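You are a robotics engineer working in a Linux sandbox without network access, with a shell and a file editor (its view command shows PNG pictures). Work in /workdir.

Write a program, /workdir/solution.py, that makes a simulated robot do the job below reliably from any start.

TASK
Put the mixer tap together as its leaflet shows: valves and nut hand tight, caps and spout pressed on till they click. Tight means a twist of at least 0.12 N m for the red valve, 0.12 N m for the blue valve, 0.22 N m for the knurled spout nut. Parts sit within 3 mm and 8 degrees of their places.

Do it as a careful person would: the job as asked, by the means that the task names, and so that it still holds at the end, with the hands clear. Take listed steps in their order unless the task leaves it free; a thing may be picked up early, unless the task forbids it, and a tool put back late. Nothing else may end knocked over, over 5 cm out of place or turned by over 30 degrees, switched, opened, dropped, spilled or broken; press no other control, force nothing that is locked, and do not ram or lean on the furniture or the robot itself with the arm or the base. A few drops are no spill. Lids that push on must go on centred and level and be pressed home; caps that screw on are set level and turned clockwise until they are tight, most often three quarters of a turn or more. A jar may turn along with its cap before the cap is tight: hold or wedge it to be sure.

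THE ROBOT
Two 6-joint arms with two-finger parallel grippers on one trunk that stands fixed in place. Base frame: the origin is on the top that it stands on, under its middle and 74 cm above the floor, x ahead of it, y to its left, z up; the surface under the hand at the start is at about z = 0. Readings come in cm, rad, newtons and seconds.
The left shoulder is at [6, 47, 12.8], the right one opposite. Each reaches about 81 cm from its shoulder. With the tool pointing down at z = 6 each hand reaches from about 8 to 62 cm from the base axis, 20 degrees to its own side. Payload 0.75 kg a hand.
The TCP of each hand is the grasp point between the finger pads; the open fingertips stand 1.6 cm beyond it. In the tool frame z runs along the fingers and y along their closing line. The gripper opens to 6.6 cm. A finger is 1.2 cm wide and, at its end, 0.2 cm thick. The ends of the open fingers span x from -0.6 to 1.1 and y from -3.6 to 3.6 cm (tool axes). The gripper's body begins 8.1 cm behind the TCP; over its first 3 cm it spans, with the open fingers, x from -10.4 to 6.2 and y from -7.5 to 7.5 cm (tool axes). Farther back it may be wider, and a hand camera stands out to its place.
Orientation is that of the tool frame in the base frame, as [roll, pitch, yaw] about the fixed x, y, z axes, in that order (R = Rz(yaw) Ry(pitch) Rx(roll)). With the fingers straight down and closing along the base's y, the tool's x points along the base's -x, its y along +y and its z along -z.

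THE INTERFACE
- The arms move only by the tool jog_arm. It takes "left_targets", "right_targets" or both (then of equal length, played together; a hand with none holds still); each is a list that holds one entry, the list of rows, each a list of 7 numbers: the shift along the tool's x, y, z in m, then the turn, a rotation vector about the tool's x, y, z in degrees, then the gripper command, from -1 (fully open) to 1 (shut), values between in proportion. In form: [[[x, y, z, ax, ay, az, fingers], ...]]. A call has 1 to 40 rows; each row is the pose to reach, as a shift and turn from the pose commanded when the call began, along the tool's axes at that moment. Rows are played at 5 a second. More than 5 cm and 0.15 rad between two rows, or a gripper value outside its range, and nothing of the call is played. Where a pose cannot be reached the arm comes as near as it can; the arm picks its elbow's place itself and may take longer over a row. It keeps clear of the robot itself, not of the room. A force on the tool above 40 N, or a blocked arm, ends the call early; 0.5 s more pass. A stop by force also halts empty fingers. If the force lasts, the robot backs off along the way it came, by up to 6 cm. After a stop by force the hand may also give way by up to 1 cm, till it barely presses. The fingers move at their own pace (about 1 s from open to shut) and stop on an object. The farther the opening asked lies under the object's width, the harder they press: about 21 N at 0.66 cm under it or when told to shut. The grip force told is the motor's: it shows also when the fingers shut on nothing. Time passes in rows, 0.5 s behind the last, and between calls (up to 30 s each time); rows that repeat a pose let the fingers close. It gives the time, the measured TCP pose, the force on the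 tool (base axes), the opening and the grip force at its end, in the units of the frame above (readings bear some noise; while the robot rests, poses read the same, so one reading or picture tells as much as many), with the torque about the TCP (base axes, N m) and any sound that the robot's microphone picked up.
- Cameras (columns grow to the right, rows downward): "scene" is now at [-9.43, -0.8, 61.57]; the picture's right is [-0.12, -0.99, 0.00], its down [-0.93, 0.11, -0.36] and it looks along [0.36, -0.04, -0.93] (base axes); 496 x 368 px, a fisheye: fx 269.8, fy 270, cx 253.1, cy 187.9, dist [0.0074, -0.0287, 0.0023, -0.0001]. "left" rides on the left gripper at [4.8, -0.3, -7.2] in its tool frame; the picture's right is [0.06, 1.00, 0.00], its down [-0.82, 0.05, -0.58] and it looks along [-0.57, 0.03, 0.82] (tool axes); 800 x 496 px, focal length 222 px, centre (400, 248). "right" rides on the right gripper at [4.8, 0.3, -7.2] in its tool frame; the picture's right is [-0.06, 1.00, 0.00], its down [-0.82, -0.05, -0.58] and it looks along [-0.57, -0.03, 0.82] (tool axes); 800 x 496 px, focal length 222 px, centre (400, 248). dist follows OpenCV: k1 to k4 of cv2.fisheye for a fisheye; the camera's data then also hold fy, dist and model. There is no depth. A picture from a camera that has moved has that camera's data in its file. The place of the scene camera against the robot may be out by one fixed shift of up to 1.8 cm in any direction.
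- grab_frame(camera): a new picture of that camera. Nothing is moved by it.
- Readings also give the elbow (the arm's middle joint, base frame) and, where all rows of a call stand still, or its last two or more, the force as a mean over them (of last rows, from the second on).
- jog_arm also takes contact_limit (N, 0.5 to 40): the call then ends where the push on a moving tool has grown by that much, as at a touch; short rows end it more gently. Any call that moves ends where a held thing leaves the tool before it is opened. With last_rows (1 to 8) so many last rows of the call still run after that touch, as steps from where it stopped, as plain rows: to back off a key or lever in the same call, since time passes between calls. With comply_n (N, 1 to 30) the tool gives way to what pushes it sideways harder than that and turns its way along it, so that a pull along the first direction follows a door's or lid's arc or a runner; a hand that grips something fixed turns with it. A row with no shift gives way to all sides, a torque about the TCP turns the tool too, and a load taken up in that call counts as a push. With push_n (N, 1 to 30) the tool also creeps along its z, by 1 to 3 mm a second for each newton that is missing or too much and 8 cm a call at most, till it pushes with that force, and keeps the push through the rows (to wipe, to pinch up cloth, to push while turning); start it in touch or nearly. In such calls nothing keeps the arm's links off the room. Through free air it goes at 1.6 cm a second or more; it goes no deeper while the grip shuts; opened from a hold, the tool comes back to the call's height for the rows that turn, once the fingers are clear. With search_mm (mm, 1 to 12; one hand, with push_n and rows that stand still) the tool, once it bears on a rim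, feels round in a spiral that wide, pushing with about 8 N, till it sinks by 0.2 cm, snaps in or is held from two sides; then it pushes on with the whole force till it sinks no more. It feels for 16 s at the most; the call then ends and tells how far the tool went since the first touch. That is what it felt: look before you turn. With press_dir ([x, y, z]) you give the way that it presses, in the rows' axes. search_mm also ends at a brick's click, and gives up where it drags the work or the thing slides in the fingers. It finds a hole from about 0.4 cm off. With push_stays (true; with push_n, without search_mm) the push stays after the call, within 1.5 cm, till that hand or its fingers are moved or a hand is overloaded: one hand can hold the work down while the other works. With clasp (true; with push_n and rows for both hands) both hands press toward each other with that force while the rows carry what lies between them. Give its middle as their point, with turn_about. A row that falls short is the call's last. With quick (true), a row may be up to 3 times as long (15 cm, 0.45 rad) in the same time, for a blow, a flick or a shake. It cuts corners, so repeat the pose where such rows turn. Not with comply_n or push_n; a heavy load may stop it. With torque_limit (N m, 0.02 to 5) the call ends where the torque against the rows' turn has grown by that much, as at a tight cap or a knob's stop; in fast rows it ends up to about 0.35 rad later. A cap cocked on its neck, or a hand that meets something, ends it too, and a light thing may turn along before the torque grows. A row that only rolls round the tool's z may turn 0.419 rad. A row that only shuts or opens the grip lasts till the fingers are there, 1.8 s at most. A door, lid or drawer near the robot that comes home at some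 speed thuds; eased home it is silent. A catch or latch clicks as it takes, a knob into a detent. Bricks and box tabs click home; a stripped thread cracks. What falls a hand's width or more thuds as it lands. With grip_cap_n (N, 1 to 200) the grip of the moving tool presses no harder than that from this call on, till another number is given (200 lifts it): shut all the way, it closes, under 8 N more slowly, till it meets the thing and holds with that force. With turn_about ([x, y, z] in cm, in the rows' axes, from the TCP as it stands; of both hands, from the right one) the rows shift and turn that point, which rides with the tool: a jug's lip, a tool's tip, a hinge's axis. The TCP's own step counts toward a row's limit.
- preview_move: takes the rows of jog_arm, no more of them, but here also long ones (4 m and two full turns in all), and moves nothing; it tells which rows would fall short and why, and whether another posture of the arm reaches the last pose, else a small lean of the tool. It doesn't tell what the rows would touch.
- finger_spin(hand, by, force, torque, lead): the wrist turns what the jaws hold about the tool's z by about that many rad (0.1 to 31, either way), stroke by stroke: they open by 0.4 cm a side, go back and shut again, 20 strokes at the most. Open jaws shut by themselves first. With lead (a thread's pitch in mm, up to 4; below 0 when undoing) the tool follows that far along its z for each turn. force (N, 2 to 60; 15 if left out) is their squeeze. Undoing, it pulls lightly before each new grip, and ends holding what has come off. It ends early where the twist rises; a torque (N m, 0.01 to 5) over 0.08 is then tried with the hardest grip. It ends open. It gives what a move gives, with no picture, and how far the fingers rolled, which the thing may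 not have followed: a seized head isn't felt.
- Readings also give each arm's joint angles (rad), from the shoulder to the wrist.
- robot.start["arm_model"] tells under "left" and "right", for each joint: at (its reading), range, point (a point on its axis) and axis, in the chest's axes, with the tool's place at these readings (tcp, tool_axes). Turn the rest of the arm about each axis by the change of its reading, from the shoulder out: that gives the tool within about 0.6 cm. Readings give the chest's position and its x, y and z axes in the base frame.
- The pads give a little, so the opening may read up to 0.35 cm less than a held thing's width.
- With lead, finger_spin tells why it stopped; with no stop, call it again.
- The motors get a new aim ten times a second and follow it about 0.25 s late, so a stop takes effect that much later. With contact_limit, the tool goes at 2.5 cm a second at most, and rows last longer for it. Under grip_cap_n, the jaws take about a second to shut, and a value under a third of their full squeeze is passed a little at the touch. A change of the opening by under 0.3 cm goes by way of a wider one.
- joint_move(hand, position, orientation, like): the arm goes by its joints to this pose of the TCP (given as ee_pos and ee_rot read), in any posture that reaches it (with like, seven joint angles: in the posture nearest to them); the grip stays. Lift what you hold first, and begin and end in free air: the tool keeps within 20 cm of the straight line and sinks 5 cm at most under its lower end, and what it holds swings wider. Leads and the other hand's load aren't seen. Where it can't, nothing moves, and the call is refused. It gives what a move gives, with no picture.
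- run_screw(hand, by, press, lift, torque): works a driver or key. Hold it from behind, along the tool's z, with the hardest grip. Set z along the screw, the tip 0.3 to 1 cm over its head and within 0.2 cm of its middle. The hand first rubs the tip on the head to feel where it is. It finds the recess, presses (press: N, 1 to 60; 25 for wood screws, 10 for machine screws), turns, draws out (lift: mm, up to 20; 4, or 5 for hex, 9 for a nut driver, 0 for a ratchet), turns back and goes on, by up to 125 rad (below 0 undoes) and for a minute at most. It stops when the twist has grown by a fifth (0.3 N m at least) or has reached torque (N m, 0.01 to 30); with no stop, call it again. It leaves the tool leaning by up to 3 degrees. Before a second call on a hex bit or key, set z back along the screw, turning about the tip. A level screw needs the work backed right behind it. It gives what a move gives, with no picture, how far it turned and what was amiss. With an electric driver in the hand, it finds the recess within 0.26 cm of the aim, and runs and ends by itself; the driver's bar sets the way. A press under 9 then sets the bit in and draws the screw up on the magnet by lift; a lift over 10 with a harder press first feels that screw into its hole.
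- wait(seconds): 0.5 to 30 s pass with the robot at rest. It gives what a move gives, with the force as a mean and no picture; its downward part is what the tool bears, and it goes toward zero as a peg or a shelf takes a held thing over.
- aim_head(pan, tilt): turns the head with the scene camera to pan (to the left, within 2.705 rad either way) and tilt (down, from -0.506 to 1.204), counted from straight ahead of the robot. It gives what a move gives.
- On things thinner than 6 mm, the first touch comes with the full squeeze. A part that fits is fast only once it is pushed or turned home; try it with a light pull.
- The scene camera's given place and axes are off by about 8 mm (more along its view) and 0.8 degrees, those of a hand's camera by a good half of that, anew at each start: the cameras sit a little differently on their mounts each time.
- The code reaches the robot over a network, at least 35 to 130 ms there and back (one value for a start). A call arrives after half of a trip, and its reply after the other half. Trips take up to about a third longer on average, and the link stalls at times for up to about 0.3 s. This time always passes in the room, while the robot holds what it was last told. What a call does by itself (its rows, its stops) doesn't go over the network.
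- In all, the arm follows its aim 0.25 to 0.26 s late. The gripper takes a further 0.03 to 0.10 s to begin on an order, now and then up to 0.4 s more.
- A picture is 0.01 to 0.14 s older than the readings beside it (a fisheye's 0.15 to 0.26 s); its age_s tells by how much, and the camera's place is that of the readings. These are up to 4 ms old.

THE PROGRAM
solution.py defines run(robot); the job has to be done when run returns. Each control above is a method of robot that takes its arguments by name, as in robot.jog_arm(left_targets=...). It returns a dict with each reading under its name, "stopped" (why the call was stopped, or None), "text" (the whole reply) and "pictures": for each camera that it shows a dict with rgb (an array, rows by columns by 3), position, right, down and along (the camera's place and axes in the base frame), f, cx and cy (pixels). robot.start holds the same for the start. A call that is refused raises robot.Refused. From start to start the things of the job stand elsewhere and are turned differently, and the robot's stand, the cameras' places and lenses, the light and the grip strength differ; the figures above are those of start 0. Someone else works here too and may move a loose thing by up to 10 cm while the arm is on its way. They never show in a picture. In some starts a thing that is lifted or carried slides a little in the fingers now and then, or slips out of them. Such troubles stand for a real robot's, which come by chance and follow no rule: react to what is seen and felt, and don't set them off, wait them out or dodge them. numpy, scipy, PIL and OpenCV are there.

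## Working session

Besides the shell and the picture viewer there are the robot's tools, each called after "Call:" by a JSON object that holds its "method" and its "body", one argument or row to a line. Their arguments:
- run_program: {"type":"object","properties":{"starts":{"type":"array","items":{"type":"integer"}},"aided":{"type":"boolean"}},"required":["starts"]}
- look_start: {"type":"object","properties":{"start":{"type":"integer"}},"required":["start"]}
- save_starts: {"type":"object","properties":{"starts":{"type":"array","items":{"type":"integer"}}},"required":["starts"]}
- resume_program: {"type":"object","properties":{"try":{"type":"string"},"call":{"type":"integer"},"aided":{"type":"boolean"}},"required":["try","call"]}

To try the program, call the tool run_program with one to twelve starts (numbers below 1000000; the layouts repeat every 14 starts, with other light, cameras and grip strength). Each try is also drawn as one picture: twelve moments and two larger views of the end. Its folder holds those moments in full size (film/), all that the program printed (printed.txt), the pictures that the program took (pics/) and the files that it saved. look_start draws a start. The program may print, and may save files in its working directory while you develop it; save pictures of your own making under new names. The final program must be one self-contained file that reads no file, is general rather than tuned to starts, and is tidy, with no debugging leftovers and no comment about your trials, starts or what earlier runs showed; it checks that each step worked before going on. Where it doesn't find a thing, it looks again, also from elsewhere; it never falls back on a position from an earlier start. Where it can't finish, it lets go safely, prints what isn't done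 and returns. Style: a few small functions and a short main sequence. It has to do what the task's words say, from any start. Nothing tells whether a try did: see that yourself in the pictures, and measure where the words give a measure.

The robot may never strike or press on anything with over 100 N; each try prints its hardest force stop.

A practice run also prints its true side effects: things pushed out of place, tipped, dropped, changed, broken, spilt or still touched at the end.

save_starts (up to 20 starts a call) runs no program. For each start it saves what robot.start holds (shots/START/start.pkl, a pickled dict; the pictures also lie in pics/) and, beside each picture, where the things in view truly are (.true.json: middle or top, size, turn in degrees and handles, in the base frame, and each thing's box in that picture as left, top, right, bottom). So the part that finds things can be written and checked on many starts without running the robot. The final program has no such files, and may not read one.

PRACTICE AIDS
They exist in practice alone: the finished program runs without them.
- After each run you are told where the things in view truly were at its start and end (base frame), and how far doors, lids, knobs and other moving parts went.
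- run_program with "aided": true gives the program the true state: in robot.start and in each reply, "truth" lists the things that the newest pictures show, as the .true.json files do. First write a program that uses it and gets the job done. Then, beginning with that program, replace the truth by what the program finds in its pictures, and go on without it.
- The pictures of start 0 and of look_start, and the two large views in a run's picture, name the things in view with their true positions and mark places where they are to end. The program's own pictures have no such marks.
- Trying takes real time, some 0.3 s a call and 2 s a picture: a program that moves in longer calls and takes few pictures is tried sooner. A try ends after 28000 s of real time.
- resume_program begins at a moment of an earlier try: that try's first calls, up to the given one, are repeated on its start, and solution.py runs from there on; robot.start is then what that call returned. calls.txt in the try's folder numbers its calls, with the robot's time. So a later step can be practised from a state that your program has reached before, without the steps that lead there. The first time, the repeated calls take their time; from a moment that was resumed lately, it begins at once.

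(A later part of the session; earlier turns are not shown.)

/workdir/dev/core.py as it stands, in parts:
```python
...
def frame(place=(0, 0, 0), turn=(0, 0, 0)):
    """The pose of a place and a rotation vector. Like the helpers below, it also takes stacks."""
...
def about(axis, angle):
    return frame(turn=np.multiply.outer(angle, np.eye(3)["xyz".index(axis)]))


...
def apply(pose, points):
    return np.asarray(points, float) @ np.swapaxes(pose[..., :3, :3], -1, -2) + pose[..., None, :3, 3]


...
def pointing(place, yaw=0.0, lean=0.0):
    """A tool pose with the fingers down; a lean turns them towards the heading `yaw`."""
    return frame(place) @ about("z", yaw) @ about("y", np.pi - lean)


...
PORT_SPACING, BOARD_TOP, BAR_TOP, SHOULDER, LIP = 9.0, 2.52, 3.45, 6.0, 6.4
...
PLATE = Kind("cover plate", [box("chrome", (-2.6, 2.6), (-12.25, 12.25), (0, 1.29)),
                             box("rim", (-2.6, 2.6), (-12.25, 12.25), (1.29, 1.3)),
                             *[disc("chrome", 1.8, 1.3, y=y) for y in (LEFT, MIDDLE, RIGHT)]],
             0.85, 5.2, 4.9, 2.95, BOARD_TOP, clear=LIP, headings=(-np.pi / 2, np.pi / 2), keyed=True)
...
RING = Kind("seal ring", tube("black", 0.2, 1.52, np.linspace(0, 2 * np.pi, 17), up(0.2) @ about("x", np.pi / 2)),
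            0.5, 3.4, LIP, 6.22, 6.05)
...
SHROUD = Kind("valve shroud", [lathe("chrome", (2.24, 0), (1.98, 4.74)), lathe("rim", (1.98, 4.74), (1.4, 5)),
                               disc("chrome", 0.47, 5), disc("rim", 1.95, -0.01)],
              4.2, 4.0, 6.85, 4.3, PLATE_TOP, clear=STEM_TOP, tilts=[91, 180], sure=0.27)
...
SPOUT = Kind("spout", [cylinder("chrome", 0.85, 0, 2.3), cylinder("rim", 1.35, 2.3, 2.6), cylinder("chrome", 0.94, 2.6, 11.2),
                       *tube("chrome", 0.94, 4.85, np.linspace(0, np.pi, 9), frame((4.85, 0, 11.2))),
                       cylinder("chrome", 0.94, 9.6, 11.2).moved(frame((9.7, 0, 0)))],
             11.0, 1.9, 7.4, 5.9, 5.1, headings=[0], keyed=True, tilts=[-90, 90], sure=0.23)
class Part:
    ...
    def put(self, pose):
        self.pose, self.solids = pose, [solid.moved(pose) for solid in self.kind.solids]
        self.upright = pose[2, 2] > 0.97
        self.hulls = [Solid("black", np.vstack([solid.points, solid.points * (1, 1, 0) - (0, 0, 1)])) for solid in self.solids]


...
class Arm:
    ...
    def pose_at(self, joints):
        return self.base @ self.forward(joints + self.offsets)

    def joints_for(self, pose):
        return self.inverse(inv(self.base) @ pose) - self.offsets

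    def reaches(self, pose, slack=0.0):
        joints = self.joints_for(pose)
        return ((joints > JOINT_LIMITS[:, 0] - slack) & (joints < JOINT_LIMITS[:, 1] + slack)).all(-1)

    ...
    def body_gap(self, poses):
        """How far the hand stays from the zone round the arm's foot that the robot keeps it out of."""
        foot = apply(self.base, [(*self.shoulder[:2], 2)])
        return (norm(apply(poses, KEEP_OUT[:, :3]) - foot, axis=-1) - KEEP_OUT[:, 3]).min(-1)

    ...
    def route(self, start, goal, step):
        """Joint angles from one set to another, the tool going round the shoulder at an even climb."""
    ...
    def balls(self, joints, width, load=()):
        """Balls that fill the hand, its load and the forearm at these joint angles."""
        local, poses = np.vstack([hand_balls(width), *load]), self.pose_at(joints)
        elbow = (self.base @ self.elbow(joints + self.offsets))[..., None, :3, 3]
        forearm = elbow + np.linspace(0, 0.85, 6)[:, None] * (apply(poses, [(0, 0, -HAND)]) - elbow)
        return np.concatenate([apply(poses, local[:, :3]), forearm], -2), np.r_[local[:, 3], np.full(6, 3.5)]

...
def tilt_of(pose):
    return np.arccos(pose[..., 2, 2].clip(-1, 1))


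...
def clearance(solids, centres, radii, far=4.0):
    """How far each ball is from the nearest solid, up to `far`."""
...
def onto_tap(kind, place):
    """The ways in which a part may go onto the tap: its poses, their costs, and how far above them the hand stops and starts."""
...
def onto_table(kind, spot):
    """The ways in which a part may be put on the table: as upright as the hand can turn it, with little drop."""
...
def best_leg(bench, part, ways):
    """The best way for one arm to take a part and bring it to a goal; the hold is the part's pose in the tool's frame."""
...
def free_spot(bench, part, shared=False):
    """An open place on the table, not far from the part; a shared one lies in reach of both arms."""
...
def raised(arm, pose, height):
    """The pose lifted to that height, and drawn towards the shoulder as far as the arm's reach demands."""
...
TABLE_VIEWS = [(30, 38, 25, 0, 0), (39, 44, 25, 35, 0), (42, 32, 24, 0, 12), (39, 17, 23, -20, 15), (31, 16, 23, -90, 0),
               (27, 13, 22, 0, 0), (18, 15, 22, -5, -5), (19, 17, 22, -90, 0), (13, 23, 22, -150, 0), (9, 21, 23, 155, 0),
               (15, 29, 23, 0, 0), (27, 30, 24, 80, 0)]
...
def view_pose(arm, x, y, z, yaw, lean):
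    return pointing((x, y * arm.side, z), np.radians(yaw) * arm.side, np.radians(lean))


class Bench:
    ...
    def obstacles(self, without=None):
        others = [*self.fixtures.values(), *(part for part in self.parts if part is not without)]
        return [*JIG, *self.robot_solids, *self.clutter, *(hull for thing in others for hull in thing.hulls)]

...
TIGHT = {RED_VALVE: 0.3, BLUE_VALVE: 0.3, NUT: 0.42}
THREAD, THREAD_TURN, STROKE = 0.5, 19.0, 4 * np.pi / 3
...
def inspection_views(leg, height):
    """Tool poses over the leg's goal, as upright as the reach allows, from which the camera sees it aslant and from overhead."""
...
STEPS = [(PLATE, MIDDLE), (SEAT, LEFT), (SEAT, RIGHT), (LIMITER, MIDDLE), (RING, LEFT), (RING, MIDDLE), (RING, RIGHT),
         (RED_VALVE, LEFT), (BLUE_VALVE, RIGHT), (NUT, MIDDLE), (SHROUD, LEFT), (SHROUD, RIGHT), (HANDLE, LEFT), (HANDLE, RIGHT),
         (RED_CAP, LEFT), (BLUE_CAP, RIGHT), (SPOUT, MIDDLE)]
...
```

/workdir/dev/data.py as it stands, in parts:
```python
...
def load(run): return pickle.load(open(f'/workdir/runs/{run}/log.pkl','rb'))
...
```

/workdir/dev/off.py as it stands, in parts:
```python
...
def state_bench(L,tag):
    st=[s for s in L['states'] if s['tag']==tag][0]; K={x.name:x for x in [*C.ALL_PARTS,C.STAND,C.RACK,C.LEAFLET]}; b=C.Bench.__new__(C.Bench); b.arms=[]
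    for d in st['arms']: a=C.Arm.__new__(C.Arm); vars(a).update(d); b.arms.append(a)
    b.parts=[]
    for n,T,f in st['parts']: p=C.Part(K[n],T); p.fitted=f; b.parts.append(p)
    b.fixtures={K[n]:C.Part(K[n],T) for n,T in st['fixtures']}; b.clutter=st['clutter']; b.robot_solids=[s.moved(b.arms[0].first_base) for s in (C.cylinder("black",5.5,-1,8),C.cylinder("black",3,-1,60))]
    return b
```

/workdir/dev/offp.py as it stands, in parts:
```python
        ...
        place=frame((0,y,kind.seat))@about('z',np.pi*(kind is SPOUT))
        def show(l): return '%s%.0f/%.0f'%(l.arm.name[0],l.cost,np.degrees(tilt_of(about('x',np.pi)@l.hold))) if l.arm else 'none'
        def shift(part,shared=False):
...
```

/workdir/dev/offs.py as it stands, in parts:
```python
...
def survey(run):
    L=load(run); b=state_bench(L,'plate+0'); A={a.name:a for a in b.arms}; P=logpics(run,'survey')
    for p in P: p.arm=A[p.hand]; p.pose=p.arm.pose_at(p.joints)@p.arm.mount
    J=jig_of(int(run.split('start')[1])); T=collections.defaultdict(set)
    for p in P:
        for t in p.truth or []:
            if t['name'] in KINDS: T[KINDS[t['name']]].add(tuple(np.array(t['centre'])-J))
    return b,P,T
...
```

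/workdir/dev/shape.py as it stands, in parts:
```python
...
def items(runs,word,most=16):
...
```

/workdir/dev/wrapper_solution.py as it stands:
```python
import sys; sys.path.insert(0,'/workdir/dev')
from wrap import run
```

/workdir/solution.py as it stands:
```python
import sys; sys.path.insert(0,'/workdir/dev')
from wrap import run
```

```bash
cd /workdir/dev; export OMP_NUM_THREADS=1 OPENBLAS_NUM_THREADS=1
cat > offv.py <<'E'
from off import *
from core import *
for run in '020_start28','020_start38','020_start30':
    L=load(run); b=state_bench(L,'plate+0')
    for arm in b.arms:
        base=arm.first_base; arm.base=base; arm.offsets=np.zeros(6)
        q=arm.joints_for(base@pointing((25,38*arm.side,28),-0.4*arm.side))
        print(run,arm.name)
        for v in TABLE_VIEWS:
            pose=raised(arm,base@view_pose(arm,*v),0); q2=arm.joints_for(pose); path=arm.route(q,q2,2.0); P=arm.pose_at(path)
            gap=clearance(b.obstacles(),*arm.balls(path,6.6)).min()
            if run=='020_start28' or gap<2: print('  ',v,arm.reaches(pose),(inv(base)@pose)[:3,3].round(1),q2.round(2),'gap %.1f body %.1f minz %.1f n %d'%(gap,arm.body_gap(P).min(),P[:,2,3].min(),len(path)))
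            q=q2
E
timeout 300 python offv.py
```

```text
020_start28 left
   (30, 38, 25, 0, 0) True [30. 38. 25.] [ 0.36 -0.34  1.84 -0.    1.63  0.36] gap 4.0 body 20.5 minz 25.0 n 4
   (39, 44, 25, 35, 0) True [39. 44. 25.] [ 0.09 -0.09  1.6  -0.    1.63  0.7 ] gap 4.0 body 21.3 minz 25.0 n 6
   (42, 32, 24, 0, 12) True [42. 32. 24.] [ 0.44 -0.02  1.58 -0.09  1.4   0.45] gap 4.0 body 25.9 minz 24.0 n 7
   (39, 17, 23, -20, 15) True [39. 17. 23.] [ 0.79  0.13  1.42 -0.11  1.35  0.45] gap 4.0 body 30.2 minz 23.0 n 9
   (31, 16, 23, -90, 0) True [31. 16. 23.] [ 0.89  0.13  1.4   0.    1.61 -0.68] gap 4.0 body 29.6 minz 23.0 n 12
   (27, 13, 22, 0, 0) True [27. 13. 22.] [ 1.02  0.14  1.43 -0.    1.58  1.02] gap 4.0 body 28.6 minz 22.0 n 16
   (18, 15, 22, -5, -5) True [18. 15. 22.] [ 1.17 -0.03  1.64  0.08  1.58  1.08] gap 4.0 body 23.7 minz 22.0 n 5
   (19, 17, 22, -90, 0) True [19. 17. 22.] [ 1.16 -0.11  1.72  0.    1.53 -0.41] gap 4.0 body 23.7 minz 22.0 n 14
   (13, 23, 22, -150, 0) True [13. 23. 22.] [ 1.29 -0.36  1.96  0.    1.54 -1.33] gap 4.0 body 16.4 minz 22.0 n 10
   (9, 21, 23, 155, 0) True [ 9. 21. 23.] [ 1.46 -0.32  1.9   0.    1.57 -2.12] gap 4.0 body 16.6 minz 22.1 n 9
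   (15, 29, 23, 0, 0) True [15. 29. 23.] [ 1.11 -0.52  2.05 -0.    1.61  1.11] gap 4.0 body 14.2 minz 23.0 n 30
   (27, 30, 24, 80, 0) True [27. 30. 24.] [ 0.68 -0.29  1.84 -0.    1.6   2.08] gap 4.0 body 14.5 minz 23.1 n 13
020_start28 right
   (30, 38, 25, 0, 0) True [ 30. -38.  25.] [ 0.36 -0.34  1.84 -0.    1.63  0.36] gap 4.0 body 20.5 minz 25.0 n 4
   (39, 44, 25, 35, 0) True [ 39. -44.  25.] [ 0.09 -0.09  1.6  -0.    1.63  0.7 ] gap 4.0 body 21.3 minz 25.0 n 6
   (42, 32, 24, 0, 12) True [ 42. -32.  24.] [ 0.44 -0.02  1.58 -0.09  1.4   0.45] gap 4.0 body 25.9 minz 24.0 n 7
   (39, 17, 23, -20, 15) True [ 39. -17.  23.] [ 0.79  0.13  1.42 -0.11  1.35  0.45] gap 4.0 body 30.2 minz 23.0 n 9
   (31, 16, 23, -90, 0) True [ 31. -16.  23.] [ 0.89  0.13  1.4   0.    1.61 -0.68] gap 4.0 body 29.6 minz 23.0 n 12
   (27, 13, 22, 0, 0) True [ 27. -13.  22.] [ 1.02  0.14  1.43 -0.    1.58  1.02] gap 4.0 body 28.6 minz 22.0 n 16
   (18, 15, 22, -5, -5) True [ 18. -15.  22.] [ 1.17 -0.03  1.64  0.08  1.58  1.08] gap 4.0 body 23.7 minz 22.0 n 5
   (19, 17, 22, -90, 0) True [ 19. -17.  22.] [ 1.16 -0.11  1.72  0.    1.53 -0.41] gap 4.0 body 23.7 minz 22.0 n 14
   (13, 23, 22, -150, 0) True [ 13. -23.  22.] [ 1.29 -0.36  1.96  0.    1.54 -1.33] gap 4.0 body 16.4 minz 22.0 n 10
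   (9, 21, 23, 155, 0) True [  9. -21.  23.] [ 1.46 -0.32  1.9   0.    1.57 -2.12] gap 4.0 body 16.6 minz 22.1 n 9
   (15, 29, 23, 0, 0) True [ 15. -29.  23.] [ 1.11 -0.52  2.05 -0.    1.61  1.11] gap 4.0 body 14.2 minz 23.0 n 30
   (27, 30, 24, 80, 0) True [ 27. -30.  24.] [ 0.68 -0.29  1.84 -0.    1.6   2.08] gap 4.0 body 14.5 minz 23.1 n 13
020_start38 left
020_start38 right
020_start30 left
020_start30 right
```

```bash
cd /workdir; export OMP_NUM_THREADS=1 OPENBLAS_NUM_THREADS=1; grep -h found runs/020_start30/notes.txt | head -30; cd dev; python - <<'E'
from offs import *
b,P,T=survey('020_start30')
for k,v in T.items():
    if k in (SHROUD,SPOUT): print(k.name,[np.round(x,1) for x in v])
E
```

```text
76 125s survey: found cover plate 0.42 [-25.72 -4.30 -0.02] 0.08
76 125s survey: found spout 0.37 [5.04 -22.46 0.52] 0.08
76 125s survey: found red valve 0.42 [-11.72 -35.44 -0.01] 0.00
76 125s survey: found blue valve 0.59 [10.35 -9.97 -0.13] 0.05
76 125s survey: found red index cap 0.68 [-17.80 -13.09 0.03] 0.00
76 125s survey: found blue index cap 0.56 [-14.75 -36.91 -0.02] 0.00
76 125s survey: found flow limiter 0.49 [-16.13 12.45 -0.02] 0.00
76 125s survey: found spout nut 0.49 [-29.13 -20.96 -0.02] 0.01
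76 125s survey: found seal ring 0.46 [8.94 24.05 1.58] 0.00
76 125s survey: found seal ring 0.46 [8.98 18.89 1.49] 0.00
76 125s survey: found seal ring 0.42 [8.83 31.30 1.56] 0.00
76 125s survey: found cross handle 0.43 [-1.58 24.98 -0.02] 0.01
76 125s survey: found cross handle 0.42 [-12.00 24.93 -0.03] 0.01
76 125s survey: found valve shroud 0.37 [-20.29 21.10 -0.03] 0.01
76 125s survey: found valve seat 0.56 [11.51 -14.83 -0.01] 0.00
76 125s survey: found valve seat 0.51 [9.33 -3.90 -0.02] 0.00
88 172s plate+0: found valve shroud 0.40 [-11.36 12.94 0.03] 0.01
331 548s valve+9: found red valve 0.56 [-11.95 -37.04 1.94] 104.01
1548 2286s spout+0: found spout 0.36 [-2.28 -30.73 1.22] 89.99
1624 2396s spout+0: found spout 0.24 [37.89 24.96 1.34] 90.00
valve shroud [array([-9.3,  5. ,  2.5]), array([-11.3,  12.9,   2.5]), array([-20.2,  21.2,   2.5]), array([-8.9,  3.2,  2.5])]
```

```bash
cd /workdir/dev; export OMP_NUM_THREADS=1 OPENBLAS_NUM_THREADS=1
cat > offp2.py <<'E'
"""offline: the planner over all steps, from wrapped runs"""
from off import *
from core import *
C.note=lambda *a:None
for run in sys.argv[1:]:
    L=load(run); b=state_bench(L,'plate+0'); out=[]; t0=time.time()
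    for a in b.arms: a.failures=[]
    for kind,y in STEPS:
        place=frame((0,y,kind.seat))@about('z',np.pi*(kind is SPOUT))
        def show(l): return '%s%.0f/%.0f'%(l.arm.name[0],l.cost,np.degrees(tilt_of(about('x',np.pi)@l.hold))) if l.arm else 'none'
        def shift(part,shared=False):
            leg=best_leg(b,part,onto_table(part.kind,free_spot(b,part,shared)))
            s='>%s%s'%(show(leg),leg.goal[:2,3].round() if leg.arm else part.pose[:2,3].round())
            if leg.arm: part.put(leg.goal)
            return s
        s=''
        if kind is PLATE:
            for part in [p for p in b.parts if p.kind is not RING and 1<p.pose[2,3]<1.7]: s+=shift(part)+' '
        ch=[(best_leg(b,p,onto_tap(kind,place)),p) for p in b.parts if p.kind is kind and not p.fitted]
        if not ch: out.append('MISSING'); continue
        leg,part=min(ch,key=lambda c:c[0].cost)
        s+=show(leg)
        if leg.cost>60 and kind is not SPOUT: s+=str(part.pose[:2,3].round())+shift(part,True); leg=best_leg(b,part,onto_tap(kind,place)); s+=' '+show(leg)
        if leg.arm:
            V=np.array(inspection_views(leg,max(kind.seat+THREAD*(kind in TIGHT)+kind.height,LIP+.8)+3.3)); top=apply(leg.goal,[(0,0,kind.height)])[0]; top[2]=max(top[2],LIP)
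            cam=V@leg.arm.mount; loc=(inv(cam)@np.r_[top,1])[:,:3]; px=loc[:,:2]/loc[:,2:]*222
            gap=clearance(b.obstacles(part),*leg.arm.balls(leg.arm.joints_for(V),6.6)).min()
            if not leg.arm.reaches(V).all() or abs(px[:,1]).max()>205 or gap<1: s+='!V'+str(leg.arm.reaches(V).astype(int))+str(px[:,1].round())+'%.1f'%gap
        part.put(leg.goal if leg.arm else place); part.fitted=True; out.append(kind.name[-3:]+':'+s)
    print(run,*out,'%.0fs'%(time.time()-t0),flush=True)
E
(timeout 550 python offp2.py 020_start28 020_start29 020_start30 020_start32 020_start33 020_start34 > ../tmp/s1.txt 2>&1 &) ; timeout 550 python offp2.py 020_start36 020_start37 020_start38 020_start39 020_start40 020_start41 > ../tmp/s2.txt 2>&1; sleep 8; cat ../tmp/s1.txt ../tmp/s2.txt
```

```text
020_start28 ate:r1/0 eat:l1/0 eat:r1/0 ter:r1/0 ing:l4/10 ing:l12/10 ing:none[ 9. 26.]>l11/0[-12.   7.] r1/0 lve:l0/0 lve:r0/0 nut:r1/0 oud:l0/0 oud:l5/30 dle:l0/0 dle:r1/10 cap:r2/18 cap:r0/0 out:r1/0 6s
020_start29 ate:>r0/0[-23.   0.] r1/0 eat:l2/10 eat:l8/30 ter:l3/18 ing:l12/0 ing:l14/10 ing:none[ 9. 31.]>l13/0[-12.   3.] r1/0 lve:l1/0 lve:r3/26 nut:r1/0 oud:l1/0 oud:none[ 0. 23.]>l0/0[-13.   3.] r0/0 dle:l1/0 dle:r2/10 cap:r3/20 cap:r1/0 out:r2/10 6s
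020_start30 ate:r1/0 eat:r1/0 eat:r1/0 ter:r1/0 ing:l7/0 ing:none[ 9. 19.]>l10/0[-12.  12.] r1/0 ing:none[ 9. 31.]>l7/0[-12.  12.] r1/0 lve:r1/0 lve:r0/0 nut:r0/0 oud:l1/0 MISSING dle:l1/0 dle:r83/26[-12.  25.]>l0/0[-13.  13.] r0/0 cap:r1/10 cap:r7/30 out:r1/0 5s
020_start32 ate:r1/0 eat:r3/18 eat:r1/0 ter:l4/20 ing:l7/10 ing:none[ 9. 31.]>l6/0[-12.   6.] r1/0 ing:none[ 9. 26.]>l7/0[-12.   6.] r1/0 lve:r2/18 lve:r0/0 nut:r0/0 oud:l1/10 oud:r0/0 dle:l1/10 dle:none[-5. 31.]>l0/0[-14.   7.] r1/0 cap:r3/20 cap:r7/30 out:r1/10 5s
020_start33 ate:r1/0 eat:l1/10 eat:r7/36 ter:l4/20 ing:l13/0 ing:l16/10 ing:none[ 9. 19.]>l14/0[-12.   5.] r1/0 lve:l1/0 lve:r4/26 nut:r1/0 oud:l1/0 oud:none[-3. 19.]>l0/0[-13.   6.] r0/0 dle:l1/0 dle:none[-2. 32.]>l0/0[-13.   6.] r1/0 cap:r3/20 cap:r0/0 out:r2/10 5s
020_start34 ate:r11/30 eat:r2/10 eat:r4/26 ter:l2/10 ing:l11/0 ing:l14/10 ing:none[ 9. 31.]>l13/10[-12.   7.] r1/0 lve:r2/10 lve:r1/0 nut:r0/0 oud:l0/0 oud:r0/0 dle:l0/0 dle:r69/10[-40. -37.]>r32/30[-19.  -1.] r0/0 cap:r3/10 cap:r1/0 out:r1/0 5s
020_start36 ate:r1/0 eat:l1/0 eat:l7/36 ter:r2/10 ing:l10/0 ing:l12/10 ing:none[ 9. 25.]>l11/0[-12.   5.] r1/0 lve:r3/20 lve:r0/0 nut:r1/0 oud:l2/18 oud:none[24. 27.]>l2/10[-13.   6.] r0/0 dle:l1/0 dle:none[17. 26.]>l0/0[-13.   6.] r1/0 cap:r3/20 cap:r1/0 out:r2/10 6s
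020_start37 ate:r1/0 eat:r1/0 eat:r2/10 ter:r2/18 ing:l12/0 ing:none[ 9. 26.]>l13/0[-12.   8.] r1/0 ing:none[ 9. 19.]>l22/0[-12.   8.] r1/0 lve:r1/0 lve:r0/0 nut:r0/0 oud:l1/10 oud:r0/0 dle:l1/10 dle:r1/10 cap:r1/10 cap:r0/0 out:r1/0 5s
020_start38 ate:>r0/0[-20.   6.] r1/0 eat:r1/10 eat:none[16. 23.]>l2/18[-21.  18.] r1/0 ter:r1/0 ing:l11/10 ing:none[ 8. 18.]>l7/10[-22.  18.] r1/0 ing:none[ 9. 25.]>l11/0[-22.  19.] r1/0 lve:r0/0 lve:r0/0 nut:r0/0 oud:r0/0 oud:r1/10 dle:r1/10 dle:r86/30[-11.  32.]>l0/0[-14.  17.] r1/0 cap:r1/0 cap:r0/0 out:r1/0 7s
020_start39 ate:r1/0 eat:l2/0 eat:r1/10 ter:l3/18 ing:l10/0 ing:l12/10 ing:none[ 9. 19.]>l13/0[-12.   6.] r1/0 lve:r2/18 lve:r1/0 nut:r0/0 oud:l0/0 oud:none[-6. 25.]>l0/0[-15.   7.] r0/0 dle:l1/0 dle:r87/36[15.  7.]>l4/20[-13.   6.] r1/0 cap:r3/20 cap:r0/0 out:r1/10 6s
020_start40 ate:r1/0 eat:l3/18 eat:r2/18 ter:r1/0 ing:l6/10 ing:l9/10 ing:none[ 9. 24.]>l9/0[-12.   2.] r1/0 lve:l0/0 lve:r0/0 nut:r1/0 oud:l0/0 oud:r1/0 dle:l1/0 dle:none[-2. 26.]>l0/0[-13.   6.] r1/0 cap:r3/20 cap:r0/0 out:r1/10 5s
020_start41 ate:r1/0 eat:l2/18 eat:r1/0 ter:l2/18 ing:l9/0 ing:l13/10 ing:none[ 9. 24.]>l10/0[-20.   6.] r1/0 lve:r3/20 lve:r0/0 nut:r1/0 oud:l1/0 oud:r0/0 dle:l1/0 dle:r2/10 cap:r3/20 cap:r1/10 out:r1/10 4s
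```

```bash
cd /workdir; cp dev/wrapper_solution.py solution.py; rm -rf tmp/src021; cp -r src tmp/src021; rm -rf runs/018_* runs/017_* runs/019_*
```

```text
(no output)
```

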